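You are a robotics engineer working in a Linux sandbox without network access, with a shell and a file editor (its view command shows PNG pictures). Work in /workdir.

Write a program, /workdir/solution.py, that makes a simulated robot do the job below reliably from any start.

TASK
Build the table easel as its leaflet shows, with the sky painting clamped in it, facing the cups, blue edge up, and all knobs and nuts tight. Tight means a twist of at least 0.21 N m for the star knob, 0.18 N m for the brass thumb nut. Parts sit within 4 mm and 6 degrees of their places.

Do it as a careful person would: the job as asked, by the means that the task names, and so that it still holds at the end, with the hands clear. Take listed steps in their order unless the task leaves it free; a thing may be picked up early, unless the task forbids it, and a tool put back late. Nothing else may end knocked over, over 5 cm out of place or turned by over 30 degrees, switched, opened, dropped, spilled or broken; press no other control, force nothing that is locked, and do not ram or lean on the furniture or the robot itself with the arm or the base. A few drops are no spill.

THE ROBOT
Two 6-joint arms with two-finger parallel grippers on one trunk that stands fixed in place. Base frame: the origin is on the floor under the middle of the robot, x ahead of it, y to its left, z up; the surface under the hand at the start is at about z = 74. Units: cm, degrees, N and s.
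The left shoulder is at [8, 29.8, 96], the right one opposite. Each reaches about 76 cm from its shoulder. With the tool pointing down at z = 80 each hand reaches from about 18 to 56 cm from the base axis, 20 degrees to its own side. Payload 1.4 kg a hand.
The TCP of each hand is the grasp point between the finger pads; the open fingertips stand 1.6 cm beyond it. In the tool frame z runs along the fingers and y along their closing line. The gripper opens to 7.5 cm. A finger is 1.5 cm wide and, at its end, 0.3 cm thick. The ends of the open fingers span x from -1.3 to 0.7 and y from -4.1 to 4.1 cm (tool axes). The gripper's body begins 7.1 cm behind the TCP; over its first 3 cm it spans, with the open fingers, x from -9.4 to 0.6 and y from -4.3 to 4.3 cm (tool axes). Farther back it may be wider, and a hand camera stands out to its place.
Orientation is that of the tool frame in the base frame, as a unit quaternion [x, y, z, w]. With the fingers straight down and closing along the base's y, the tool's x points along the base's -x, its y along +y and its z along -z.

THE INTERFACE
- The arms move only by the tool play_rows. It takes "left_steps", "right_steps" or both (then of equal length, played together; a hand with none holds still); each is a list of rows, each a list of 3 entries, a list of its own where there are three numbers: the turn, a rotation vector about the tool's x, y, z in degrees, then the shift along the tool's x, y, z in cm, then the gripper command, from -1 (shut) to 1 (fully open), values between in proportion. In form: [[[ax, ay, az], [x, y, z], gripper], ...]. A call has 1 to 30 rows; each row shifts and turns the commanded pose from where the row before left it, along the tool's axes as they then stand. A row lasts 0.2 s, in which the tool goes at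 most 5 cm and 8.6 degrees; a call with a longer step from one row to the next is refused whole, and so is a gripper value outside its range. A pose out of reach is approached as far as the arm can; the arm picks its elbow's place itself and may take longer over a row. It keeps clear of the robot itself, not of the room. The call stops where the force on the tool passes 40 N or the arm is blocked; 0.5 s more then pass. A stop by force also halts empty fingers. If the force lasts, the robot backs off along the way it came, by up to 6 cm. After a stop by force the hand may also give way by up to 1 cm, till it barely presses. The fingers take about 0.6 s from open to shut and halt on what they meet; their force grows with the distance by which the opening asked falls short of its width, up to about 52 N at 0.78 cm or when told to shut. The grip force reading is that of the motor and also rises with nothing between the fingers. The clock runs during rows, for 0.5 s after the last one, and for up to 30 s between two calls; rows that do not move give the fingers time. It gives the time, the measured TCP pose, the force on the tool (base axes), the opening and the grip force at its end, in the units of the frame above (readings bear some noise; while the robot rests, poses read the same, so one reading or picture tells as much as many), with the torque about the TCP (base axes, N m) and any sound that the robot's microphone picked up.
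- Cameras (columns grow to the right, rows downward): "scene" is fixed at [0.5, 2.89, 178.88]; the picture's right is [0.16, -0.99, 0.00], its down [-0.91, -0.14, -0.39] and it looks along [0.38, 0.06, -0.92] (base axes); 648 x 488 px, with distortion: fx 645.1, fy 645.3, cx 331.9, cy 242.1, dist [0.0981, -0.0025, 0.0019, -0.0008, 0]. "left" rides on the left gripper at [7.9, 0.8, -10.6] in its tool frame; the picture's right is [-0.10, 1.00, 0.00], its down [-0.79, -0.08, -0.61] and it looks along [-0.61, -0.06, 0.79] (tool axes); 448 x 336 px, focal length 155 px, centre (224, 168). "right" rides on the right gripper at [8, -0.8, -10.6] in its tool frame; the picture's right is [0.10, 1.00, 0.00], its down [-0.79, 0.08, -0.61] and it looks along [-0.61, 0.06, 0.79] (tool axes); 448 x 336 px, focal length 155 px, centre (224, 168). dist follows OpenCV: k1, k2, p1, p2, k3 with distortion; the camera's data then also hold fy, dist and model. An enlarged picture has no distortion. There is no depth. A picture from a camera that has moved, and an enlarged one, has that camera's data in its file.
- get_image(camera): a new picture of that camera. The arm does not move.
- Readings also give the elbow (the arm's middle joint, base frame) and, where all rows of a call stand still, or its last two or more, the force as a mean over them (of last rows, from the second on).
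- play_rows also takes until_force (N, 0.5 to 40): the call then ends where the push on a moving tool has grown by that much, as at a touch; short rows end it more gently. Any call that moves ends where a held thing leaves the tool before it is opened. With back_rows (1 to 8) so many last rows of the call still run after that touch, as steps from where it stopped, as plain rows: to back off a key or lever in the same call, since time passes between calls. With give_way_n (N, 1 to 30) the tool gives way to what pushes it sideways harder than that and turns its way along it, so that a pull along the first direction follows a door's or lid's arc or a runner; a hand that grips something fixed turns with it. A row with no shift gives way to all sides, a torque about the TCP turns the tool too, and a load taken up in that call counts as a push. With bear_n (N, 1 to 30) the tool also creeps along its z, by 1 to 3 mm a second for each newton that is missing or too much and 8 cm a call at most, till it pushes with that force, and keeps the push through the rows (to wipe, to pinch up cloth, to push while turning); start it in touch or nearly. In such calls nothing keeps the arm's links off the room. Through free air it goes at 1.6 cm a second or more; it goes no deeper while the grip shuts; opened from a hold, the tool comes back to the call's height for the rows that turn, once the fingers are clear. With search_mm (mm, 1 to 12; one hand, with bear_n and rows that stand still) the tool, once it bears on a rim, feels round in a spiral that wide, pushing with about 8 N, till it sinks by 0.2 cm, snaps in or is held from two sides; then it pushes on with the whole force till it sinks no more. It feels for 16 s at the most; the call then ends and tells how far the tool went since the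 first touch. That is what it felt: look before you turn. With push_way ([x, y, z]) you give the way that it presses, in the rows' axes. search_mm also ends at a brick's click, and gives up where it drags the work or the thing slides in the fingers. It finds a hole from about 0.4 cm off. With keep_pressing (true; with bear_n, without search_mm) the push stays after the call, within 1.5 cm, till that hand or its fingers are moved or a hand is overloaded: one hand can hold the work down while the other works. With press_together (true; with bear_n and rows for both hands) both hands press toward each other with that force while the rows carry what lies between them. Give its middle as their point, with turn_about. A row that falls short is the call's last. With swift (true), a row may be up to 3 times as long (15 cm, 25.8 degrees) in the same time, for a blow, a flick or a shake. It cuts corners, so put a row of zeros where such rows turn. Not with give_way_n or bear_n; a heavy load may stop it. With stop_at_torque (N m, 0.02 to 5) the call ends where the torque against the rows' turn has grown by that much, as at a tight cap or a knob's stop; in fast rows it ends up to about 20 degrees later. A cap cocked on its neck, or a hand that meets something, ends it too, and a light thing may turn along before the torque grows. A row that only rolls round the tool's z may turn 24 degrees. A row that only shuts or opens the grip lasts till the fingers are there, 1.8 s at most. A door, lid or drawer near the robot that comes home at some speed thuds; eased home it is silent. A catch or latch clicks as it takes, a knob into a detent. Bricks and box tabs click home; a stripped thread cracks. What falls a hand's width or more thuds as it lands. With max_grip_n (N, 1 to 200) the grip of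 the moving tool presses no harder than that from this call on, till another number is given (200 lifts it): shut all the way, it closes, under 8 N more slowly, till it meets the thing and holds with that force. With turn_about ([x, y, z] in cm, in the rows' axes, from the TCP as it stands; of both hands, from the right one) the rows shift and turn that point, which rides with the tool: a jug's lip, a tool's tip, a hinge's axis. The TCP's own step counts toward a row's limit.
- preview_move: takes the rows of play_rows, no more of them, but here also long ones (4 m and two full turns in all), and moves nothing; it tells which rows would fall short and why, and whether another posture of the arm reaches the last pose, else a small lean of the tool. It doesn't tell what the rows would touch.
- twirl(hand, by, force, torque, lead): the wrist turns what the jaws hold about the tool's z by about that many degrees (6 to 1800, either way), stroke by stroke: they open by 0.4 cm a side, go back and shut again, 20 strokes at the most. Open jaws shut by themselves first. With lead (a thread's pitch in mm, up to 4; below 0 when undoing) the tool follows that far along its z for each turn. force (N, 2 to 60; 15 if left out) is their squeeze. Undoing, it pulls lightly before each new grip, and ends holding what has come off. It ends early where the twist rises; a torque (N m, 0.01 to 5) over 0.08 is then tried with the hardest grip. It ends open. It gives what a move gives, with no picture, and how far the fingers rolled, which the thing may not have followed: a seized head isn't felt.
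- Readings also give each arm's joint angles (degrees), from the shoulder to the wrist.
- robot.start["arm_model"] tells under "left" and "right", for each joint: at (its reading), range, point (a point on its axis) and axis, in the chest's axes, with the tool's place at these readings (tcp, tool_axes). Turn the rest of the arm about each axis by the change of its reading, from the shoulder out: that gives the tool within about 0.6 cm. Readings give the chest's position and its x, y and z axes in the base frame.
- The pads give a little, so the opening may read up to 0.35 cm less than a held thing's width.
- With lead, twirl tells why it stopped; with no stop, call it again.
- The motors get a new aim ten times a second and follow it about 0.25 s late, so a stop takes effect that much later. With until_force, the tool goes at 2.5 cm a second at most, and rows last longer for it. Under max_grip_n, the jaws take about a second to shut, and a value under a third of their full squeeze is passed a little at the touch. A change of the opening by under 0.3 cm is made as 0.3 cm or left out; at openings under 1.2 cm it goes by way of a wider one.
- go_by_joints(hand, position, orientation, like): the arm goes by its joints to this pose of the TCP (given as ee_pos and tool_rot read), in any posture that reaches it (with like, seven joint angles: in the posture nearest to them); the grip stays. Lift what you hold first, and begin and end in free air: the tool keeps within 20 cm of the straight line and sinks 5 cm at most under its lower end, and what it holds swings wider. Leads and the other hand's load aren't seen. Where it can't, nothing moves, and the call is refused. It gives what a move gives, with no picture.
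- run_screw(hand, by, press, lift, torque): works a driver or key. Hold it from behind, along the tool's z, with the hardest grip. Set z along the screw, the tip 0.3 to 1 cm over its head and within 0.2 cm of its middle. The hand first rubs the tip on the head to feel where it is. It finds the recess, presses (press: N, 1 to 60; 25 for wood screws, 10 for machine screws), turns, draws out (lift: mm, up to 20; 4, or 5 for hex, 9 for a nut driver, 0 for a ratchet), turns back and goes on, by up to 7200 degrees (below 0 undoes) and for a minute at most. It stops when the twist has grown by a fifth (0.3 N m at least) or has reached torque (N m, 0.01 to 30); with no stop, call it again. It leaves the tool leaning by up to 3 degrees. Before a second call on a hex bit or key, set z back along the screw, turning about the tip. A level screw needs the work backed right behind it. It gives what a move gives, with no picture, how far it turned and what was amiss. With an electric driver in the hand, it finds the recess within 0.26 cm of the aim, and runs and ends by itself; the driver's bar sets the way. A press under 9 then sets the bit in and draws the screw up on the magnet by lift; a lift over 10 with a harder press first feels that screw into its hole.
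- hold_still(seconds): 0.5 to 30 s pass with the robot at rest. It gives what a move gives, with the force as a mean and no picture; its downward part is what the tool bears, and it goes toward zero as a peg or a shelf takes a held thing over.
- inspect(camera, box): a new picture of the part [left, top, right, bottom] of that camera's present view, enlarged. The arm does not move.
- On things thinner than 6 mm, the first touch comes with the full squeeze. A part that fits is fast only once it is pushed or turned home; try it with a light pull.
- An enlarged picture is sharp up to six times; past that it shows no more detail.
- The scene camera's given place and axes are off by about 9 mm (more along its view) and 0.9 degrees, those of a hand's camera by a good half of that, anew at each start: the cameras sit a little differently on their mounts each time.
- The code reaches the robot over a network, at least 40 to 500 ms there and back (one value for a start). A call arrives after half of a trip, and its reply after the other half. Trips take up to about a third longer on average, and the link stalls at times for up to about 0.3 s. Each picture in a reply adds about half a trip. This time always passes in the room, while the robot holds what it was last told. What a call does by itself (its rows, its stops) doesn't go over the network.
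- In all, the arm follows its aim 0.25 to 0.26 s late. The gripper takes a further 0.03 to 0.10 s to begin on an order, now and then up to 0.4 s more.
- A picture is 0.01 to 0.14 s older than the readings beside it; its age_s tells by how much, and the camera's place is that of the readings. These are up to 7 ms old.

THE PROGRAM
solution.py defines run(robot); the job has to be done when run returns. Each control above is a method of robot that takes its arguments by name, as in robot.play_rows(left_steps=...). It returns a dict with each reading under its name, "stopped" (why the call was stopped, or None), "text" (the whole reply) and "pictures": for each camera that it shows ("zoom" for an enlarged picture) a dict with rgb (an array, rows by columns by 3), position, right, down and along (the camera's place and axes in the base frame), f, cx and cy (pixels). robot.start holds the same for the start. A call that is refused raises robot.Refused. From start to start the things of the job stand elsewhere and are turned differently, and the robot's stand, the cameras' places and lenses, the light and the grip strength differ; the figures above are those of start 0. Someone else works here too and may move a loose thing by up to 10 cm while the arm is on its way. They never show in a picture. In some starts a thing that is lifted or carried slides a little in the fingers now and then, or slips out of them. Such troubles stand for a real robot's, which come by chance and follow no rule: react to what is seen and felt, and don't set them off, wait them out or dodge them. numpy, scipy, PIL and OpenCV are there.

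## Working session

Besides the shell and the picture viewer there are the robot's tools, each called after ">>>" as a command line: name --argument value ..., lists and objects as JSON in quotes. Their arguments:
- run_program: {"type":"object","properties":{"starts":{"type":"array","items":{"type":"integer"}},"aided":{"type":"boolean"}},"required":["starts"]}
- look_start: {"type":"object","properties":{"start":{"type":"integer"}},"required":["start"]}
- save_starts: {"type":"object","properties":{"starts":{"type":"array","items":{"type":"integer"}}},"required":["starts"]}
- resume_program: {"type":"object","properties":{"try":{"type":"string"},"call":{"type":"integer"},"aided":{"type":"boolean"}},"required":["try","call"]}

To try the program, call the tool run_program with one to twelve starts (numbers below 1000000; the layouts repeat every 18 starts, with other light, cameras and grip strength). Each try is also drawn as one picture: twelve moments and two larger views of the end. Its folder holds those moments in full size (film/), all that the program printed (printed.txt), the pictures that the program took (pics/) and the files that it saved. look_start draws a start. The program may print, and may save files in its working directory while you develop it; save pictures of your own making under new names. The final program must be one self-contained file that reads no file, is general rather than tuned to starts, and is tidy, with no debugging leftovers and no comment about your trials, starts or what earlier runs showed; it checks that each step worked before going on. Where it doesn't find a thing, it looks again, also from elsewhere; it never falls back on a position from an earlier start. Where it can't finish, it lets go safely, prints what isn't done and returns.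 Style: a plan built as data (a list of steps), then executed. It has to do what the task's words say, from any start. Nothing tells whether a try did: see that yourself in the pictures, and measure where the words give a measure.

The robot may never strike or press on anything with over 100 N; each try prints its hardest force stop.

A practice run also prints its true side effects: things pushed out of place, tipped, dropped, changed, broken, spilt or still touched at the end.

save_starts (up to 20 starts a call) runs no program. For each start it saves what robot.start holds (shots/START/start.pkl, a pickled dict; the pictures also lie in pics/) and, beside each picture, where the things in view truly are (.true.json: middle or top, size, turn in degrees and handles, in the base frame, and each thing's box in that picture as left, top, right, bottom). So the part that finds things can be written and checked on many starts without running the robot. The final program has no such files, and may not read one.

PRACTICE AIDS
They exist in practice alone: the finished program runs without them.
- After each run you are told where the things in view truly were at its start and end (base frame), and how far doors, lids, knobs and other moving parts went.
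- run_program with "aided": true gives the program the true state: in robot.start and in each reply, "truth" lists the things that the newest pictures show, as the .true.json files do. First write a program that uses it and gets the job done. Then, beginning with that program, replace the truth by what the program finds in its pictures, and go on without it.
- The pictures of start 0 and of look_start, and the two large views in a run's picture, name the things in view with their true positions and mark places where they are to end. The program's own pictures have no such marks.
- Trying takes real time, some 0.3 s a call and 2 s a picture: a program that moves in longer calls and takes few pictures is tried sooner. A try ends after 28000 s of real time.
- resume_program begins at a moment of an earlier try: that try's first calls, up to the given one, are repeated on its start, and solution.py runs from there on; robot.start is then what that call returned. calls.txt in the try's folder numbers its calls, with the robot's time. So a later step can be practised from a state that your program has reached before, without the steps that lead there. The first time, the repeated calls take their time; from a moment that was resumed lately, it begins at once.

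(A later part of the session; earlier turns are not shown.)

```bash
cd /workdir && cat src/e_arm.py src/h_shop.py
```

```text
# ---------------------------------------------------------------- an arm as it truly stands

JOINT_AXES = (2, 1, 1, 1, 0, 2)
WEIGHTS = ((1, (0, 0, 15), 1.3), (2, (14, 0, 5), 1.0), (3, (4, 0, -4), 0.5), (6, (-4, 0, -9), 0.8))
ERRORS, PASSING = 28, slice(22, 28)
FINGER_CLOUDS = {way: FINGERS[way].cloud(0.8) for way in FINGERS}
LIMB_CLOUDS = {2: LIMBS[2].cloud(3.0), 3: LIMBS[3].cloud(2.2)}


def error_terms(F):
    """How the tool is turned and shifted from its reading by one standard deviation of each of the arm's errors.

    They are: the joints' zeros, their sag, the hand's seat, the stand's, and a rest that passes as the arm moves."""
    R, p = F[6][:3, :3], F[6][:3, 3]
    axes = np.array([frame[:3, k] for frame, k in zip(F, JOINT_AXES)])
    origins = np.array([frame[:3, 3] for frame in F[:6]])
    J = np.r_[axes.T, np.cross(axes, p - origins).T]
    centres = np.array([apply(F[i], c) for i, c, _ in WEIGHTS])
    borne = np.triu(np.ones((4, 4))) * [mass for *_, mass in WEIGHTS]
    arms = borne @ centres - borne.sum(1)[:, None] * origins[1:5]
    torques = 0.098 * (arms[:, 0] * axes[1:5, 1] - arms[:, 1] * axes[1:5, 0])
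    return np.hstack([J * math.radians(1.7), J[:, 1:5] * torques * np.radians([0.3, 0.3, 1, 1]),
                      np.kron(np.diag([math.radians(1.5), 0.35]), R), play(1.0, 0.35), play(0.25, 0.12)])


class Arm:
    """One arm: its readings, what is known of their errors, and its bodies."""

    def __init__(self, side, mount):
        self.side, self.mount, self.errors = side, mount, np.zeros(ERRORS)
        self.reading, self.aim, self.gap, self.grip = np.eye(4), np.eye(4), 7.5, 1.0
        self.load, self.grasp, self.watching, self.travelled = None, None, False, False
        self.tool = Body("tool", None, np.eye(4))
        self.camera = Body("camera", None, mount, self.tool)
        self.fingers = [Body("robot", FINGERS[way], np.eye(4), self.tool) for way in (-1, 1)]
        self.hand = [Body("robot", HAND_SHAPE, np.eye(4), self.tool), Body("lens", lens_shape(mount), np.eye(4), self.tool)]
        self.limbs = [Body("robot", shape, np.eye(4)) for shape in LIMBS]
        self.hand_cloud = np.vstack([body.shape.cloud(1.3) for body in self.hand])

    @property
    def q(self):
        return inverse(self.side, self.reading)

    def bodies(self):
        return self.fingers + self.hand + self.limbs

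    def tool_of(self, F):
        return nudged(F[6], F[6][:3, 3], error_terms(F) @ self.errors)

    def update(self):
        F = links(self.side, self.q)
        self.tool.local = self.tool_of(F)
        for way, finger in zip((-1, 1), self.fingers):
            finger.local = shift(y=way * self.gap / 2)
        for limb, frame in zip(self.limbs, F):
            limb.local = frame

    def joints_for(self, T, rounds=2):
        """The joint readings with which the tool is truly at T."""
        aim, q = T, inverse(self.side, T)
        for _ in range(rounds):
            aim = aim @ inv(self.tool_of(links(self.side, q))) @ T
            q = inverse(self.side, aim)
        return q

    def outline(self, gap):
        """Points on the hand in the tool's axes, and the room that each of them wants."""
        fingers = np.vstack([FINGER_CLOUDS[way] + (0, way * gap / 2, 0) for way in (-1, 1)])
        return np.vstack([fingers, self.hand_cloud]), np.r_[0.06 * (1.55 - fingers[:, 2]), np.full(len(self.hand_cloud), 0.5)]

    def room(self, qs, gap, obstacles, load=np.zeros((0, 3)), floor=TABLE):
        """The least clearance (cm) of the arm, and of points that it carries, over these postures."""
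        points, pad = self.outline(gap)
        pad = np.r_[pad, np.zeros(len(load)), np.full(sum(map(len, LIMB_CLOUDS.values())), 0.5)]
        clouds, least = [], 9.0
        for q in qs:
            F = links(self.side, q)
            hand = apply(self.tool_of(F), np.vstack([points, load]))
            clouds += [hand] + [apply(F[i], cloud) for i, cloud in LIMB_CLOUDS.items()]
            if hand[:, 0].min() < FRONT + 5:
                least = min(least, STAND.distance(apply(F[6], points)).min() - 0.55)
            for i in range(3):
                least = min(least, 2 * LIMBS[i].distance(apply(inv(F[i]), hand[len(points) - len(self.hand_cloud)::3])).min() + 0.3)
        return min(least, clearance(np.vstack(clouds), obstacles, np.tile(pad, len(qs)), floor))


def distances(P, obstacles):
    """How far each point keeps from the obstacles; from 3.5 cm on, all is one."""
    d = np.full(len(P), 3.5)
    low, high = P.min(0) - 3.5, P.max(0) + 3.5
    for body in obstacles:
        lo, hi = body.bounds()
        if np.all(lo < high) and np.all(hi > low):
            near = np.flatnonzero(P[:, 2] < hi[2] + 3.5)
            for k in (0, 1):
                near = near[np.abs(P[near, k] - (lo[k] + hi[k]) / 2) < (hi[k] - lo[k]) / 2 + 3.5]
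            if len(near):
                d[near] = np.minimum(d[near], body.shape.distance(apply(inv(body.T), P[near])))
    return d


def clearance(P, obstacles, pad=0.0, floor=TABLE):
    """How far the points keep from the floor level and the obstacles, less their pads."""
    return float((np.minimum(distances(P, obstacles), P[:, 2] - floor) - pad).min())


class Doubt:
    """The joint covariance of all that is estimated: poses of bodies and errors of arms."""

    def __init__(self):
        self.spans, self.P = {}, np.zeros((0, 0))

    def reset(self, key, basis):
        if key not in self.spans:
            self.spans[key] = slice(len(self.P), len(self.P) + len(basis))
            self.P = np.pad(self.P, (0, len(basis)))
        self.P[self.spans[key]] = self.P[:, self.spans[key]] = 0
        self.widen(key, basis)

    def widen(self, key, basis):
        self.P[self.spans[key], self.spans[key]] += basis @ basis.T

    def widen_together(self, bases):
        """Widen the doubt of several bodies by steps that they take in common."""
        rows = [k for key in bases for k in range(len(self.P))[self.spans[key]]]
        steps = np.array([step for basis in bases.values() for step in basis])
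        self.P[np.ix_(rows, rows)] += steps @ steps.T if rows else 0

    def mark(self):
        return self.P.copy(), {key: key.errors.copy() if isinstance(key, Arm) else key.local for key in self.spans}

    def rewind(self, mark):
        self.P, values = mark
        for key, value in values.items():
            if isinstance(key, Arm):
                key.errors = value
                key.update()
            else:
                key.local = value

    def fade(self, arm, keep):
        """The passing part of an arm's error is renewed as the arm moves."""
        rows = np.arange(len(self.P))[self.spans[arm]][PASSING]
        arm.errors[PASSING] *= keep
        self.P[rows] *= keep
        self.P[:, rows] *= keep
        self.P[rows, rows] += 1 - keep ** 2

    def freedom(self, bodies, arms):
        """The steps of these bodies and of the arms' tools for a row of unit numbers, and the whole state's steps."""
        A = np.zeros((len(bodies) + len(arms), 6, len(self.P)))
        for rows, key in zip(A, bodies + arms):
            rows[:, self.spans[key]] = error_terms(links(key.side, key.q)) if key in arms else np.eye(6)
        A = A.reshape(-1, len(self.P))
        sizes, ways = np.linalg.eigh(A @ self.P @ A.T)
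        sizes, ways = np.sqrt(sizes[sizes > 1e-10]), ways[:, sizes > 1e-10]
        steps = (ways * sizes).reshape(-1, 6, len(sizes))
        return dict(zip(bodies + [arm.tool for arm in arms], steps)), self.P @ A.T @ ways / sizes

    def accept(self, gain, a, spread):
        change = gain @ a
        self.P -= gain @ (np.eye(len(a)) - spread) @ gain.T
        for key, span in self.spans.items():
            if isinstance(key, Arm):
                key.errors += change[span]
                key.update()
            else:
                key.local = nudged(key.local, pivot_of(key), change[span])


# ---------------------------------------------------------------- the robot and what it knows

class Trouble(Exception):
    """A step did not go as it should."""


class Lost(Trouble):
    """A thing is not where it should be."""

    def __init__(self, body):
        super().__init__("the %s is not where it was" % body.kind)
        self.body = body


TREMOR = np.array([0.45, 0.45, 0.55, 0.7, 0.7, 0.7])
LYING = play((0, 0, 1), (1, 1, 0))
IN_HAND = play((0.6, 1.5, 0.6), (0.15, 0.06, 0.15))


def read_pose(reply, side):
    return pose(Rotation.from_quat(reply[side + "_tool_rot"]).as_matrix(), reply[side + "_ee_pos"])


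def row(A, B, grip):
    step = untwist(inv(A) @ B)
    return [np.degrees(step[:3]).round(4).tolist(), step[3:].round(4).tolist(), grip]


def pooled(shares):
    """The support of some bodies taken together; where they are out of sight, nothing speaks against them."""
    each = np.array(list(shares.values()))
    return (each[:, 0] @ each[:, 1] + 4) / (each[:, 1].sum() + 4)


def is_small(part):
    return np.ptp(part.shape.corners, axis=0).max() < 6


def reach_of(body, margin=0.6):
    """The corners of a box round the body."""
    lo, hi = body.bounds()
    return box_corners(lo - margin, hi + margin)


def paced(poses, cm, degrees):
    """Rows' poses along a finely given way, with a gentle start and end."""
    lengths = np.cumsum([0] + [max(far / cm, angle / degrees, 1e-6) for far, angle in map(gap_between, poses, poses[1:])])
    n = math.ceil(lengths[-1] + 2) if lengths[-1] > 1 else 1
    speeds = np.minimum(np.minimum(np.arange(n) + 1, n - np.arange(n)) / 3, 1)
    marks = np.interp(np.cumsum(speeds) / speeds.sum() * lengths[-1], lengths, np.arange(len(poses)))
    return [blend(poses[k], poses[k + 1], m - k) for m in marks for k in [min(int(m), len(poses) - 2)]]


class Shop:
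    """Moves the arms, takes pictures and keeps the model of the table in step with them."""

    def __init__(self, robot):
        start = robot.start
        self.robot, self.rng, self.doubt = robot, np.random.default_rng(0), Doubt()
        self.things, self.fixtures = [], [Body("robot", STAND, np.eye(4))]
        self.lenses, self.scene = start["pictures"], Body("camera", None, np.eye(4))
        self.arms = [Arm(side, inv(read_pose(start, side)) @ picture_pose(self.lenses[side])) for side in SIDE]
        self.distrust()
        self.read(start)
        for arm in self.arms:
            arm.aim = arm.reading

    def distrust(self):
        """Forget what has been learnt about the errors of the arms and cameras."""
        self.scene.local, self.fixtures[0].local = picture_pose(self.lenses["scene"]), np.eye(4)
        self.doubt.reset(self.scene, play(0.7, 0.8))
        self.doubt.reset(self.fixtures[0], play((0, 0, 0.3), (0.4, 0.2, 0.1)))
        for arm in self.arms:
            arm.camera.local, arm.errors[:] = arm.mount, 0
            self.doubt.reset(arm, np.eye(ERRORS))
            self.doubt.reset(arm.camera, play(0.35, 0.4))

    def read(self, reply):
        for arm in self.arms:
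            far, angle = gap_between(arm.reading, read_pose(reply, arm.side))
            arm.reading, arm.gap = read_pose(reply, arm.side), reply[arm.side + "_finger_gap"]
            self.doubt.fade(arm, math.exp(-far / 25 - angle / 50 - (0.06 if far > 0.03 else 0)))
            arm.update()
        self.reply = reply
        return reply

    def other(self, arm):
        return self.arms[1 - self.arms.index(arm)]

    def obstacles(self, arm, but=()):
        things = [thing for thing in self.things if arm.load not in thing.chain() and thing not in but]
        return things + self.fixtures + self.other(arm).bodies()

    # -- moving

    def play(self, arm, aims, **options):
        """Play rows through these commanded poses; tells why they stopped, if they did."""
        for k in range(0, len(aims), 30):
            some = aims[k:k + 30]
            rows = [row(A, B, arm.grip) for A, B in zip([arm.aim] + some, some)]
            reply = self.read(self.robot.play_rows(**{arm.side + "_steps": rows}, **options))
            arm.aim = arm.reading if reply["stopped"] else some[-1]
            note("play", arm.side, len(rows), options, reply)
            if arm.load and arm.grip == -1 and arm.gap < arm.grasp.width - 0.8:
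                raise Lost(self.disown(arm))
            if reply["stopped"]:
                return reply["stopped"]
        return None

    def disown(self, arm):
        """The load has left the fingers: it is taken to lie below them till it is found."""
        part, arm.load = arm.load, None
        part.attach(None)
        part.local = shift(z=TABLE - part.bounds()[0][2]) @ part.local
        self.doubt.reset(part, LYING)
        return part

    def reading_for(self, arm, T):
        q = arm.joints_for(T)
        if slack(q) < -0.5:
            raise Trouble("a pose is out of the %s arm's reach" % arm.side)
        return forward(arm.side, q)

    def glide(self, arm, T, cm=1.0, degrees=4.0, **options):
        """Move the tool straight to T."""
        way = [arm.aim] + line_of(arm.aim, self.reading_for(arm, T), 50, 50)
        return self.play(arm, paced(way, cm, degrees), **options)

    def shaken(self, arm, aims, sizes):
        """The aims with a tremor of the joints laid over them, which undoes their friction."""
        return [forward(arm.side, inverse(arm.side, aim) + (-1) ** k * size * TREMOR) for k, (aim, size) in enumerate(zip(aims, sizes))]

    def settle(self, arm, T, cm=1.0, close=0.07, lag=2.0):
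        """Move the tool straight to T through free air, and make up for what it falls short, unless that is over the lag."""
        start = arm.aim
        for trust in (1.0, 0.7, 0.6):
            goal = self.reading_for(arm, T)
            aims = paced([arm.aim, goal], cm, 4.0) + self.shaken(arm, [goal] * 9, np.linspace(1, 0, 9))
            if self.play(arm, aims) or gap_between(arm.aim, arm.reading)[0] > lag:
                self.play(arm, paced([arm.aim, start], cm, 4.0))
                raise Trouble("the %s hand was stopped" % arm.side)
            arm.aim = blend(arm.aim, arm.reading, trust)
            far, angle = gap_between(arm.tool.T, T)
            if far < close and angle < 6 * close:
                return
        if far > 0.5:
            raise Trouble("the %s hand falls short" % arm.side)

    def travel(self, arm, T):
        """Bring the tool to T round all that is in the way."""
        goal = inverse(arm.side, self.reading_for(arm, T))
        way = next(filter(None, (find_way(arm, goal, self.obstacles(arm), self.rng, margin) for margin in (1.8, 1.1))), None)
        if way is None:
            raise Trouble("there is no free way for the %s arm" % arm.side)
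        arm.aim, arm.watching, arm.travelled, aims = arm.reading, False, True, []
        for a, b in zip(way, way[1:]):
            poses = [forward(arm.side, q) for q in [a] + between(a, b, 1.5)]
            aims += paced(poses, *((3.5, 7.5) if arm.load is None else (2.5, 6.0)))
        if self.play(arm, aims) or gap_between(arm.reading, arm.aim)[0] > 3:
            raise Trouble("the %s arm was held up on its way" % arm.side)

    def open(self, arm, gap):
        arm.grip = float(np.clip(gap / 3.75 - 1, -1, 1))
        self.play(arm, [arm.aim])

    def shut(self, arm, force):
        arm.grip = -1.0
        self.play(arm, [arm.aim], max_grip_n=force)

    # -- looking

    def shoot(self, arm=None, around=None):
        """A picture of an arm's camera or of the scene camera; an enlarged one of the points around, if given."""
        name, camera = (arm.side, arm.camera) if arm else ("scene", self.scene)
        if around is None:
            return View(self.robot.get_image(camera=name)["pictures"][name], camera)
        lens = self.lenses[name]
        size = np.array(lens["rgb"].shape[1::-1])
        Q = apply(inv(camera.T), around)
        U = np.clip(Q[:, :2] / np.maximum(Q[:, 2:], 1) * lens["f"] + (lens["cx"], lens["cy"]), 0, size)
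        half = size / 2 * np.clip(((np.ptp(U, axis=0) + 16) / size).max(), 0.22, 1)
        middle = np.clip((U.min(0) + U.max(0)) / 2, half, size - half)
        box = np.r_[middle - half, middle + half].round().astype(int).tolist()
        return View(self.robot.inspect(camera=name, box=box)["pictures"]["zoom"], camera)

    def screens(self):
        return self.things + self.fixtures[:1] + [body for arm in self.arms for body in arm.bodies()]

    def supports(self, views, bodies, across=False):
        """For each body, the share of its visible edge that the views confirm, and how many points that is."""
        screens, shares = self.screens(), {}
        for body in bodies:
            each = np.array([view.support(body, screens, across) for view in views])
            shares[body] = (each[:, 0] @ each[:, 1] / max(1, each[:, 1].sum()), int(each[:, 1].sum()))
        return shares

    def study(self, views, marks):
        """Bring the model into line with what these pictures show of the marks. Returns the supports of those in view."""
        arms = [arm for arm in self.arms if any(view.camera is arm.camera for view in views)]
        screens = self.screens()
        targets = [mark for mark in marks if any(len(view.visible(mark, screens)[0]) >= 8 for view in views)]
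        for attempt in range(2):
            nodes = {node for body in targets + [view.camera for view in views] for node in body.chain()}
            bodies = [key for key in self.doubt.spans if key in nodes]
            free, gain = self.doubt.freedom(bodies, [arm for arm in self.arms if arm in arms or arm.tool in nodes])
            before = {body: body.local for body in free}
            a, spread = fit(views, targets, free, screens, rng=self.rng)
            if attempt == 0:
                shares = self.supports(views, targets)
            for body, local in before.items():
                body.local = local
            good = [body for body in targets if shares[body][0] > 0.4]
            if len(good) == len(targets) or attempt == 1:
                self.doubt.accept(gain, a, spread)
            if len(good) in (0, len(targets)):
                break
            targets = good
        for view in views:
            view.charts = {}
        note("study", views, shares, self)
        return shares

    def confirmed(self, views, body):
        """The support of a body; for a long one, that of its cross edges where this is less, as when it has slid."""
        share = self.supports(views, [body])[body]
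        cross = share if is_small(body) else self.supports(views, [body], True)[body]
        return min((part * count + 4) / (count + 4) for part, count in (share, cross))

    def look(self, arm, around=None, needed=None, whole=True, afar=None):
        """Study the hand's view, and the parts of it and of a second camera's that show the points around and afar.

        The needed thing and the load are sought more widely where they don't show. Returns the pictures."""
        def seek(body, doubt, support, gain):
            before, mark = support(), self.doubt.mark()
            if before < 0.55:
                self.doubt.widen(body, doubt)
                self.study(views, marks)
                if support() < before + gain:
                    self.doubt.rewind(mark)
                note("seek", body.kind, before, support())

        def showing(body):
            return pooled(self.supports(views, [thing for thing in self.things if body in thing.chain()]))

        for thing in self.things:
            if thing.parent is None:
                self.doubt.widen(thing, LYING * (0.1, 0.03, 0.03))
        self.doubt.widen(self.scene, play(0.02, 0.03))
        carried, arm.travelled = arm.load and arm.travelled, False
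        if carried:
            self.doubt.widen(arm.load, IN_HAND)
        views = [self.shoot(arm)] if whole else []
        second = self.other(arm) if self.other(arm).watching else None
        views += [self.shoot(camera, P) for camera, P in ((arm, around), (second, afar)) if P is not None]
        marks = self.things + arm.fingers * (arm.load is None)
        shares = self.study(views, marks)
        if needed and afar is None and not any(needed in body.chain() for body in shares):
            views.append(self.shoot(None, reach_of(needed, 6)))
            self.study(views, marks)
        if needed:
            seek(needed, LYING * (5, 1.2, 1.2), lambda: showing(needed), 0.03)
        if arm.load:
            seek(arm.load, 4 * IN_HAND, lambda: self.confirmed(views, arm.load) if carried else showing(arm.load), 0.15)
        if needed and showing(needed) < 0.45:
            raise Lost(needed)
        return views
```

```bash
cd /workdir && cat src/j_grasp.py src/k_carry.py
```

```text
# ---------------------------------------------------------------- choosing how to hold a part

class Grasp:
    """The tool in a part's axes, the part's width between the pads, the opening to come with, and a cost."""

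    def __init__(self, pose, width, opening, cost):
        self.pose, self.width, self.opening, self.cost = pose, width, opening, cost


def pinch(point, pitch, level, depth=0.7):
    """The tool with the point between its pads, depth beyond the TCP, raised or lowered till the fingers reach the level."""
    G = tool_at(point, 0, pitch) @ shift(-0.1, 0, -depth)
    return shift(z=level - apply(G, FINGERS[1].corners)[:, 2].min()) @ G


def across(width, opening, places, level, pitches, extra=0):
    """Grasps across a part that lies along x, from both of its ends' sides; the first place and pitch are the best."""
    return [Grasp(turn(Z, yaw) @ pinch((x, 0, 0), pitch, level), width, opening,
                  extra + abs(x - places[0]) / 4 + abs(pitch - pitches[0]) / 30)
            for yaw in (0, 180) for x in places for pitch in pitches]


def about(width, opening, level, pitches, extra=0):
    """Grasps of a round part; the first pitch is the best."""
    return [Grasp(pinch((0, 0, 0), pitch, level), width, opening, extra + abs(pitch - pitches[0]) / 20) for pitch in pitches]


def moved(T, grasps):
    return [Grasp(T @ g.pose, g.width, g.opening, g.cost) for g in grasps]


def turns(step):
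    return np.array([turn(Z, angle) for angle in range(0, 360, step)])


ROUND, TWO_WAYS, ONE_WAY = turns(15), turns(180), turns(360)
LAID = turn(X, 90) @ turn(Z, 90)
BY_SOCKET = [Grasp(shift(x=k * 8.97) @ turn(Z, 90) @ pinch((0.02, 0, 0), pitch, BEAM - 0.78, 1.4), 6.07, 7.5, 6)
             for k in (-1, 1) for pitch in (-18, -26)]
Handling = collections.namedtuple("Handling", "turns squeeze grasps")
HANDLING = {
    "base": Handling(ONE_WAY, 200, moved(shift(0, STUD_Y, BOARD), across(4, 5.6, (0,), 0.6, (0, 15, -15, 30)))),
    "beam": Handling(TWO_WAYS, 200, across(4, 5.0, (0,), 1.4, (0, 15, 30, -15))[:4] + BY_SOCKET),
    "knob": Handling(ROUND, 200, about(3.05, 4.4, 0.25, (0, 15, 30, 45, -15))),
    "upright": Handling(TWO_WAYS, 200, [Grasp(LAID @ pinch((z, 0, 0), pitch, -0.55), 1.8, 2.6, abs(z - 9) / 3 + abs(pitch + 20) / 15)
                                       for z in (9, 11, 13) for pitch in (-30, -20, -12, 0)]),
    "peg": Handling(ROUND, 200, about(1.4, 2.8, 3.05, (-30, -42, -20, -10, 0, 15, 30, 45))),
    "ledge": Handling(ONE_WAY, 200, across(5.6, 6.8, (-8.9,), 0.2, (47, 43, 51)) + across(5.6, 6.8, (0, -4), 0.3, (0, 20, -20))),
    "painting": Handling(ONE_WAY, 30, across(1.8, 3.4, (0, -4), 11.2, (20, 32, 45)) + across(1.8, 3.4, (-7.5,), 11.0, (45, 60, 75), 2)),
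    "clamp": Handling(ONE_WAY, 200, across(5.8, 7.0, (0, -3, -5.5, 3), 0.3, (15, 0, 30, 45))),
    "rail": Handling(TWO_WAYS, 200, across(2.4, 3.8, (0, -2.5, 2.5, -5, 5), 0.2, (15, 0, 30, 45))[:20]),
    "nut": Handling(ROUND, 200, about(2.6, 4.0, 0.3, (25, 35, 45, 12, 0, -15))),
    "cup": Handling(ROUND, 25, about(4.2, 5.8, 1.6, (30, 42, 50, 15, 0, -15, -30))),
}
NUDGE, YIELDING = 0.9, ("beam", "upright", "ledge", "clamp", "rail", "knob", "nut", "cup")
LIFT = np.array([shift(z=height) for height in (4.5, 2, 0)])


def over(part, height):
    """The offset from which a hand comes down on a part: at a slant, close to the robot's stand."""
    return shift(0.3 * height * (part.bounds()[0][0] < FRONT + 1.5), 0, height)


class Option(collections.namedtuple("Option", "cost arm grasp pose")):
    """A part at a pose, held by an arm with a grasp."""

    def room(self, obstacles):
        qs = [self.arm.joints_for(lift @ self.pose @ self.grasp.pose, 1) for lift in LIFT[::2]]
        return self.arm.room(qs, self.grasp.opening, obstacles, floor=0)


def strain(arm, tools):
    """How hard runs of tool poses (along the last axis but two) are on the arm; infinite where it can't do them."""
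    q = inverse(arm.side, tools)
    lens = (tools @ arm.camera.local[:, 3])[..., :3]
    barred = (STAND.distance(lens.reshape(-1, 3)).reshape(lens.shape[:-1]) < 1.5) | (lens[..., 2] < TABLE + 1.2)
    least = np.where(barred, -1, slack(q)).min(-1)
    return np.where(least < 0, np.inf, np.maximum(0, 30 - least) ** 2 / 120 + np.abs(q[..., -1, 4:]) @ (1 / 90, 1 / 200))


def ease(arm, held, kind, poses, offsets):
    """The cost of this grasp for each of the part's poses and each of its like turns, obstacles aside."""
    return strain(arm, offsets @ (poses[..., None, :, :] @ HANDLING[kind].turns @ held.pose)[..., None, :, :])


def only_nudges(arm, qs, gap, obstacles):
    """Whether the fingertips go free, so that their sloping backs at most edge a loose part aside."""
    firm = [body for body in obstacles if body.parent or body.kind not in YIELDING]
    tips = np.vstack([cloud[cloud[:, 2] > 0.8] + (0, way * gap / 2, 0) for way, cloud in FINGER_CLOUDS.items()])
    tips = np.vstack([apply(arm.tool_of(links(arm.side, q)), tips) for q in qs])
    return clearance(tips, obstacles, floor=0) > 0.15 and arm.room(qs, gap, firm, floor=TABLE - 0.6) > 0


def screened(eye, point, obstacles):
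    """Whether a part hides what lies round the point from the eye."""
    point = point + 1.2 * unit(eye - point)
    near = [body for body in obstacles if body.kind in HANDLING and np.linalg.norm(body.T[:3, 3] - point) < 25]
    return any(body.shape.hides(apply(inv(body.T), eye), apply(inv(body.T), [point]), -0.3)[0] for body in near)


def best_turn(arm, held, kind, T, offsets, obstacles):
    """The best of the like turns of a part at T for this grasp, with the hand going through the offsets."""
    best, costs = Option(math.inf, arm, held, None), ease(arm, held, kind, T, offsets)
    for k in np.argsort(costs):
        if costs[k] >= best.cost:
            break
        qs = [arm.joints_for(offset @ T @ HANDLING[kind].turns[k] @ held.pose, 1) for offset in offsets]
        if slack(np.array(qs)).min() < 2:
            continue
        room = arm.room(qs[-1:], held.opening, obstacles, floor=TABLE - 0.6)
        if room > -NUDGE:
            room = min(room, arm.room(qs[:-1], held.opening, obstacles, floor=TABLE - 0.6))
        cost = costs[k] + 4 * max(0, 0.7 - room)
        if cost < best.cost and HANDLING[kind].turns is ROUND:
            eye = (offsets[-2] @ T @ ROUND[k] @ held.pose @ arm.camera.local)[:3, 3]
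            cost += 6 * screened(eye, apply(T, (0, 0, SHAPES[kind].corners[:, 2].max())), obstacles)
        if cost < best.cost and (room > 0 or room > -NUDGE and only_nudges(arm, qs, held.opening, obstacles)):
            best = Option(cost, arm, held, T @ HANDLING[kind].turns[k])
    return best


def options(arms, kind, T, offsets, obstacles):
    """For each arm and grasp that can serve, the best way to hold a part at T."""
    found = (best_turn(arm, held, kind, T, offsets, obstacles) for arm in arms for held in HANDLING[kind].grasps)
    return {(option.arm, option.grasp): option for option in found if option.pose is not None}


def best_pair(picks, puts):
    """The cost, pick and put of the best grasp that serves at both ends."""
    pairs = [(picks[key].cost + puts[key].cost + key[1].cost, picks[key], puts[key]) for key in picks if key in puts]
    return min(pairs, key=lambda pair: pair[0], default=(math.inf, None, None))


FINGERTIP = Grasp(np.eye(4), 0, 0, 0)
TIPS = np.array([(0.68, 0, 1.55), (-0.35, 0, 1.4)])
TOUCHES = np.array([tool_at((0, 0, 0), yaw, pitch) @ turn(Z, roll) for yaw in range(-90, 91, 15)
                    for pitch in (-25, -12, 0, 20, 40, 52, 60, 70) for roll in (0, -60, 60, -90, 90)])


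def hover(T, normal):
    return shift(*(1.5 * normal)) @ T @ shift(z=-2)


def best_touch(arms, points, normal, moves, obstacles, part=None, dent=0.4):
    """The option for setting shut fingertips on one of these points and going through the moves, denting no part deeper."""
    tips = TIPS @ TOUCHES[:, :3, :3].transpose(0, 2, 1)
    tips = tips[np.arange(len(tips)), (tips @ normal).argmin(1)]
    tools = np.array([shift(*(point - tip)) @ R for point in points for R, tip in zip(TOUCHES, tips)])
    slants = np.degrees(np.arccos(np.clip(-tools[:, :3, 2] @ normal, -1, 1)))
    runs = np.stack([hover(tools, normal)] + [shift(*move) @ tools for move in moves] + [hover(shift(*moves[-1]) @ tools, normal)], 1)
    costs = np.array([strain(arm, runs) + np.where(slants < 66, slants / 15, np.inf) for arm in arms])
    for i, k in np.argwhere(np.isfinite(costs))[np.argsort(costs[np.isfinite(costs)])][:300]:
        arm = arms[i]
        qs = np.array([arm.joints_for(T, 1) for T in runs[k]])
        if slack(qs).min() > 1.5 and arm.room(qs, 0, obstacles) > 0.2:
            if part is None or arm.room([arm.joints_for(shift(*(dent * normal)) @ tools[k])], 0, [part]) > 0:
                return Option(costs[i, k], arm, FINGERTIP, tools[k])
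    return None


# ---------------------------------------------------------------- picking up, carrying and putting down

RELAY = {kind: 11.0 for kind in HANDLING} | {"peg": 15.0, "painting": 20.0}
HOOK = 0.45
FIRM = Body("table", None, np.eye(4))
APRON = Shape().box(both(14), (-10, 8), (0, 30))


def close_up(part):
    """What to enlarge when looking at a part: nothing for a big one."""
    return reach_of(part) if is_small(part) else None


def ghost(kind, T):
    """A part where it is yet to come."""
    return Body(kind, SHAPES[kind], T, FIRM)


class Carrier(Scout):
    """Moves the parts about on the table."""

    def __init__(self, robot):
        super().__init__(robot)
        self.misses = collections.Counter()

    def fixed_things(self, but=()):
        return [thing for thing in self.things if thing not in but and thing.chain()[-1].kind != "tool"] + self.fixtures

    def loose(self, kind):
        return [thing for thing in self.things if thing.kind == kind and thing.parent is None]

    def picks(self, part, obstacles):
        """The ways to take hold of a part, or the one way in which it is held."""
        for arm in self.arms:
            if arm.load is part:
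                return {(arm, arm.grasp): Option(0.0, arm, arm.grasp, None)}
        offsets = np.array([over(part, lift[2, 3]) for lift in LIFT])
        found = options(self.arms, part.kind, part.T, offsets, [body for body in obstacles if part not in body.chain()])
        return {key: option._replace(cost=option.cost + 2.5 * self.misses[part, key] ** 2) for key, option in found.items()}

    def free_spots(self, part, poses, obstacles, margin):
        """Which of the poses keep the part on the table and leave the margin between it and the obstacles."""
        P = ((poses[:, None, :3, :3] @ part.shape.cloud(2.0)[:, :, None])[..., 0] + poses[:, None, :3, 3]).reshape(-1, 3)
        return ((distances(P, obstacles) > margin) & self.clutter.bears(P)).reshape(len(poses), -1).all(1)

    def plan_relay(self, part, puts, now, then, spared=(), stand=None):
        """The cost, pick and put of a move on the table after which the part can be taken with a grasp of puts.

        It is to be out of the way of the spared options, and of the easel where that stands or is to stand."""
        now, then = ([body for body in bodies if body is not part] for bodies in (now, then))
        picks, best = self.picks(part, now), (math.inf, None, None)
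        if not picks or not puts:
            return best
        yaws = range(0, 360 // len(HANDLING[part.kind].turns), 15)
        spots = np.array([on_table(x, y, yaw) @ REST[part.kind] for x in range(21, 58, 3) for y in range(-39, 52, 3) for yaw in yaws])
        ends = []
        for found in (picks, puts):
            keys = sorted(found, key=lambda key: found[key].cost + key[1].cost)
            keys = [key for arm in self.arms for key in [key for key in keys if key[0] is arm][:4]]
            ends.append((keys, np.array([found[key].cost + key[1].cost + ease(*key, part.kind, spots, LIFT[::2]).min(1) for key in keys])))
        costs = ends[0][1].min(0) + ends[1][1].min(0) + np.linalg.norm(spots[:, :3, 3] - part.T[:3, 3], axis=1) / 40
        order = np.argsort(costs)[:np.isfinite(costs).sum()]
        if len(order):
            apron = Body("room", APRON, self.base.T if stand is None else stand)
            order = order[self.free_spots(part, spots[order], list({*now, *then, apron}), 2.2)]
        order = (k for k in order[:600] if all(option.room([ghost(part.kind, spots[k])]) > 1.5 for option in spared))
        for k in itertools.islice(order, 80):
            if costs[k] > best[0] - 1:
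                break
            give, take = (keys[each[:, k].argmin()] for keys, each in ends)
            put = best_turn(*give, part.kind, spots[k], LIFT, now)
            cost = picks[give].cost + give[1].cost + put.cost + puts[take].cost + take[1].cost
            if cost < best[0]:
                best = min(best, (cost + best_turn(*take, part.kind, spots[k], LIFT, then).cost, picks[give], put), key=lambda item: item[0])
        return best

    def clasp(self, arm, part, held):
        self.shut(arm, HANDLING[part.kind].squeeze)
        if abs(arm.gap - held.width + 0.1) > 0.45:
            self.open(arm, held.opening)
            self.withdraw(arm)
            raise Trouble("the fingers did not close on the %s" % part.kind)
        part.parent, part.local, part.perch, arm.load, arm.grasp = arm.tool, inv(held.pose), 0.0, part, held
        self.doubt.reset(part, IN_HAND)

    def release(self, arm, parent, T, doubt):
        part = arm.load
        self.open(arm, min(arm.grasp.opening, arm.grasp.width + 1.3))
        arm.load, part.parent = None, parent
        part.place(T)
        self.doubt.reset(part, doubt)

    def withdraw(self, arm, far=4.0):
        """Draw the open hand off along the freest line."""
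        T, best = arm.tool.T, (-math.inf, None)
        for way in (Z, -T[:3, 2], unit(Z - T[:3, 2]), -unit(T[:3, 2] * (1, 1, 0))):
            qs = np.array([arm.joints_for(shift(*(way * d)) @ T, 1) for d in np.linspace(0, far, 5)[1:]])
            if slack(qs).min() > 0:
                rooms = [arm.room([q], arm.gap, self.obstacles(arm), floor=TABLE - 1) for q in qs]
                best = max(best, (min(rooms) + 0.2 * rooms[-1], tuple(way)))
        if best[1] is None or self.glide(arm, shift(*(far * np.array(best[1]))) @ T):
            raise Trouble("the %s hand can't draw back" % arm.side)

    def spread(self, arm, gap):
        """Make an arm ready for work, with the fingers set to this gap where they meet nothing."""
        for _ in range(3):
            if min(arm.room([arm.q], width, self.obstacles(arm)) for width in np.linspace(arm.gap, gap, 4)) < 0.7:
                self.withdraw(arm, 2.5)
        self.park(self.other(arm))
        before = arm.gap
        self.open(arm, gap)
        if abs(arm.gap - gap) > 0.5:
            self.open(arm, before)
            self.withdraw(arm)
            raise Trouble("something is in the %s fingers' way" % arm.side)

    def close_in(self, arm, goal, look, close, looks=2):
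        """Bring the tool to the pose that goal() tells, till a look confirms it."""
        for _ in range(looks):
            self.settle(arm, goal(), close=close)
            look()
            far, angle = gap_between(arm.tool.T, goal())
            note("align", fmt(inv(goal()) @ arm.tool.T))
            if far < close and angle < 6 * close:
                return
        self.settle(arm, goal(), close=close)

    def eye_up(self, arm, part):
        """Look at a part that is to be picked up; one that seems to have been moved is to be sought properly."""
        before = part.T
        views = self.look(arm, close_up(part), part)
        if gap_between(before, part.T)[0] > 1.2 or not (is_small(part) or part in self.unmoved or self.confirmed(views, part) > 0.62):
            raise Lost(part)

    def pick(self, part, option):
        arm, held = option.arm, option.grasp
        if arm.load is part:
            return
        G = inv(part.T) @ option.pose @ held.pose
        try:
            self.spread(arm, held.opening)
            self.travel(arm, over(part, LIFT[0, 2, 3]) @ part.T @ G)
            self.eye_up(arm, part)
            above = np.clip(part.bounds()[1][2] + 0.4 - apply(part.T @ G, TIPS)[:, 2].min(), 1.4, 3.0)
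            self.close_in(arm, lambda: over(part, above) @ part.T @ G, lambda: self.eye_up(arm, part), 0.18, 1)
            self.settle(arm, part.T @ G, 0.6, 0.12, 0.65)
            overhung = FRONT + 0.7 - part.bounds()[0][0]
            self.clasp(arm, part, held)
        except Trouble as trouble:
            self.misses[part, (arm, held)] += not isinstance(trouble, Lost)
            raise
        if overhung > 0:
            self.glide(arm, shift(overhung, 0, 0.4) @ arm.tool.T, 0.5)
        self.glide(arm, LIFT[0] @ arm.tool.T)
        arm.travelled = True
        self.look(arm, close_up(part))
        note("lifted", fmt(held.pose @ part.local))

    def feed(self, arm, goal, start, end, rows, wiggle=(0, 0, 0)):
        """Carry the held part from goal(start) to goal(end), trembling, and wiggled along its x and y and about its z."""
        steps = np.arange(1, rows + 1)
        sizes = np.minimum(1, np.minimum(steps, rows - steps) / 3)
        asides = wiggle * sizes[:, None] * np.sin(steps[:, None] * np.pi / (3, 7, 4))
        aims = [self.reading_for(arm, goal(start + (end - start) * min(1, k / (rows - 2))) @ shift(x, y) @ turn(Z, yaw) @ inv(arm.load.local))
                for k, (x, y, yaw) in zip(steps, asides)]
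        return self.play(arm, self.shaken(arm, aims, 0.8 * sizes))

    def put_down(self, arm, T):
        part = arm.load
        self.travel(arm, LIFT[0] @ T @ inv(part.local))
        self.close_in(arm, lambda: shift(z=1.0) @ T @ inv(part.local), lambda: self.look(arm, close_up(part)), 0.25)
        self.feed(arm, lambda height: shift(z=height) @ T, 1.0, -0.15, 8)
        self.release(arm, None, T, LYING * (1.5, 0.3, 0.3))
        self.withdraw(arm)
        self.look(arm, close_up(part), part)

    def shift_part(self, part, pick, put):
        note("shift", part.kind, pick.arm.side, HANDLING[part.kind].grasps.index(pick.grasp), fmt(put.pose))
        self.pick(part, pick)
        self.put_down(pick.arm, put.pose)

    def plan_stow(self, part, spared, stand=None):
        """The pick and put that take a part out of the way, to where it can be picked up again."""
        anyhow = {(arm, held): Option(0.0, arm, held, None) for arm in self.arms for held in HANDLING[part.kind].grasps}
        return self.plan_relay(part, anyhow, self.fixed_things(), self.fixed_things(), spared, stand)[1:]

    def make_way(self, part, near, wish):
        """Stow a loose part near the point, without which wish(obstacles) has options; tells whether there was one."""
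        others = [thing for thing in self.things if thing.parent is None and thing not in (part, self.base)]
        for other in sorted(others, key=lambda thing: clearance(near[None], [thing], floor=0) + np.linalg.norm(thing.T[:3, 3] - near) / 9)[:6]:
            found = list(filter(None, wish(self.fixed_things([part, other]))))
            pick, put = self.plan_stow(other, sorted(found, key=lambda option: option.cost)[:2]) if found else (None, None)
            if pick:
                self.shift_part(other, pick, put)
                return True
        return False

    def touch(self, part, option, normal, moves):
        """Set shut fingertips on a part, and move them by the steps given."""
        arm, T = option.arm, option.pose
        note("touch", part.kind, arm.side, fmt(T), np.round(moves, 1).tolist())
        G, root = inv(part.T) @ T, part.chain()[-1]
        self.spread(arm, 0.0)
        self.travel(arm, hover(T, normal))
        self.look(arm, close_up(part), root)
        self.close_in(arm, lambda: shift(*(0.8 * normal)) @ part.T @ G, lambda: self.look(arm, close_up(part), root), 0.15, 1)
        T = part.T @ G
        for move in moves:
            self.glide(arm, shift(*move) @ T, 0.3)
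        self.glide(arm, hover(arm.tool.T, normal))

    def plan_drag(self, part, others):
        """How a fingertip over its far edge can draw a part to where it can be picked up: a list of one option, and the move."""
        shoulders = sorted((links(arm.side, arm.q)[0][:3, 3] - part.T[:3, 3] for arm in self.arms), key=np.linalg.norm)
        inward = math.degrees(math.atan2(shoulders[0][1], shoulders[0][0])) if part.T[0, 3] > 40 else 0.0
        lo, hi = part.bounds()
        top, firm = np.r_[(lo + hi)[:2] / 2, hi[2] - HOOK], [body for body in others if body is not self.fixtures[0]]
        for aside in (0, 25, -25, 50, -50):
            way, behind = turn(Z, inward + aside)[:3, 0], np.arange(0, 15, 0.1)
            edge = behind[part.shape.distance(apply(inv(part.T), top - behind[:, None] * way)) < 0.01].max()
            for far in (3, 4, 5, 6.5, 8):
                poses = np.array([shift(*(way * far * s)) @ part.T for s in (0.4, 0.85, 1.0)])
                if not self.free_spots(part, poses, firm, 0.4)[1:].all():
                    break
                if any(option.cost < 12 for option in options(self.arms, part.kind, poses[1], LIFT, others).values()):
                    moves = [0 * way, (far + 0.4) * way]
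                    touch = best_touch(self.arms, [top - (edge + past) * way for past in (0.8, 1.2)], Z, moves, others, part, 0.1)
                    if touch:
                        return [touch], moves
                    break
        return [], None

    def free_up(self, part):
        """Do something for a part that no hand can pick up: move another one aside, or draw it over the table."""
        where = part.T[:3, 3]
        touches, moves = self.plan_drag(part, self.fixed_things([part]))
        if touches:
            self.touch(part, touches[0], Z, moves)
            part.local = shift(*(0.8 * moves[-1])) @ part.local
            self.doubt.reset(part, LYING * (8, 1.0, 1.0))
            self.eye_up(touches[0].arm, part)
        elif not (self.make_way(part, where, lambda others: self.picks(part, others).values())
                  or self.make_way(part, where, lambda others: self.plan_drag(part, others)[0])):
            raise Trouble("no hand can get at the %s" % part.kind)
```

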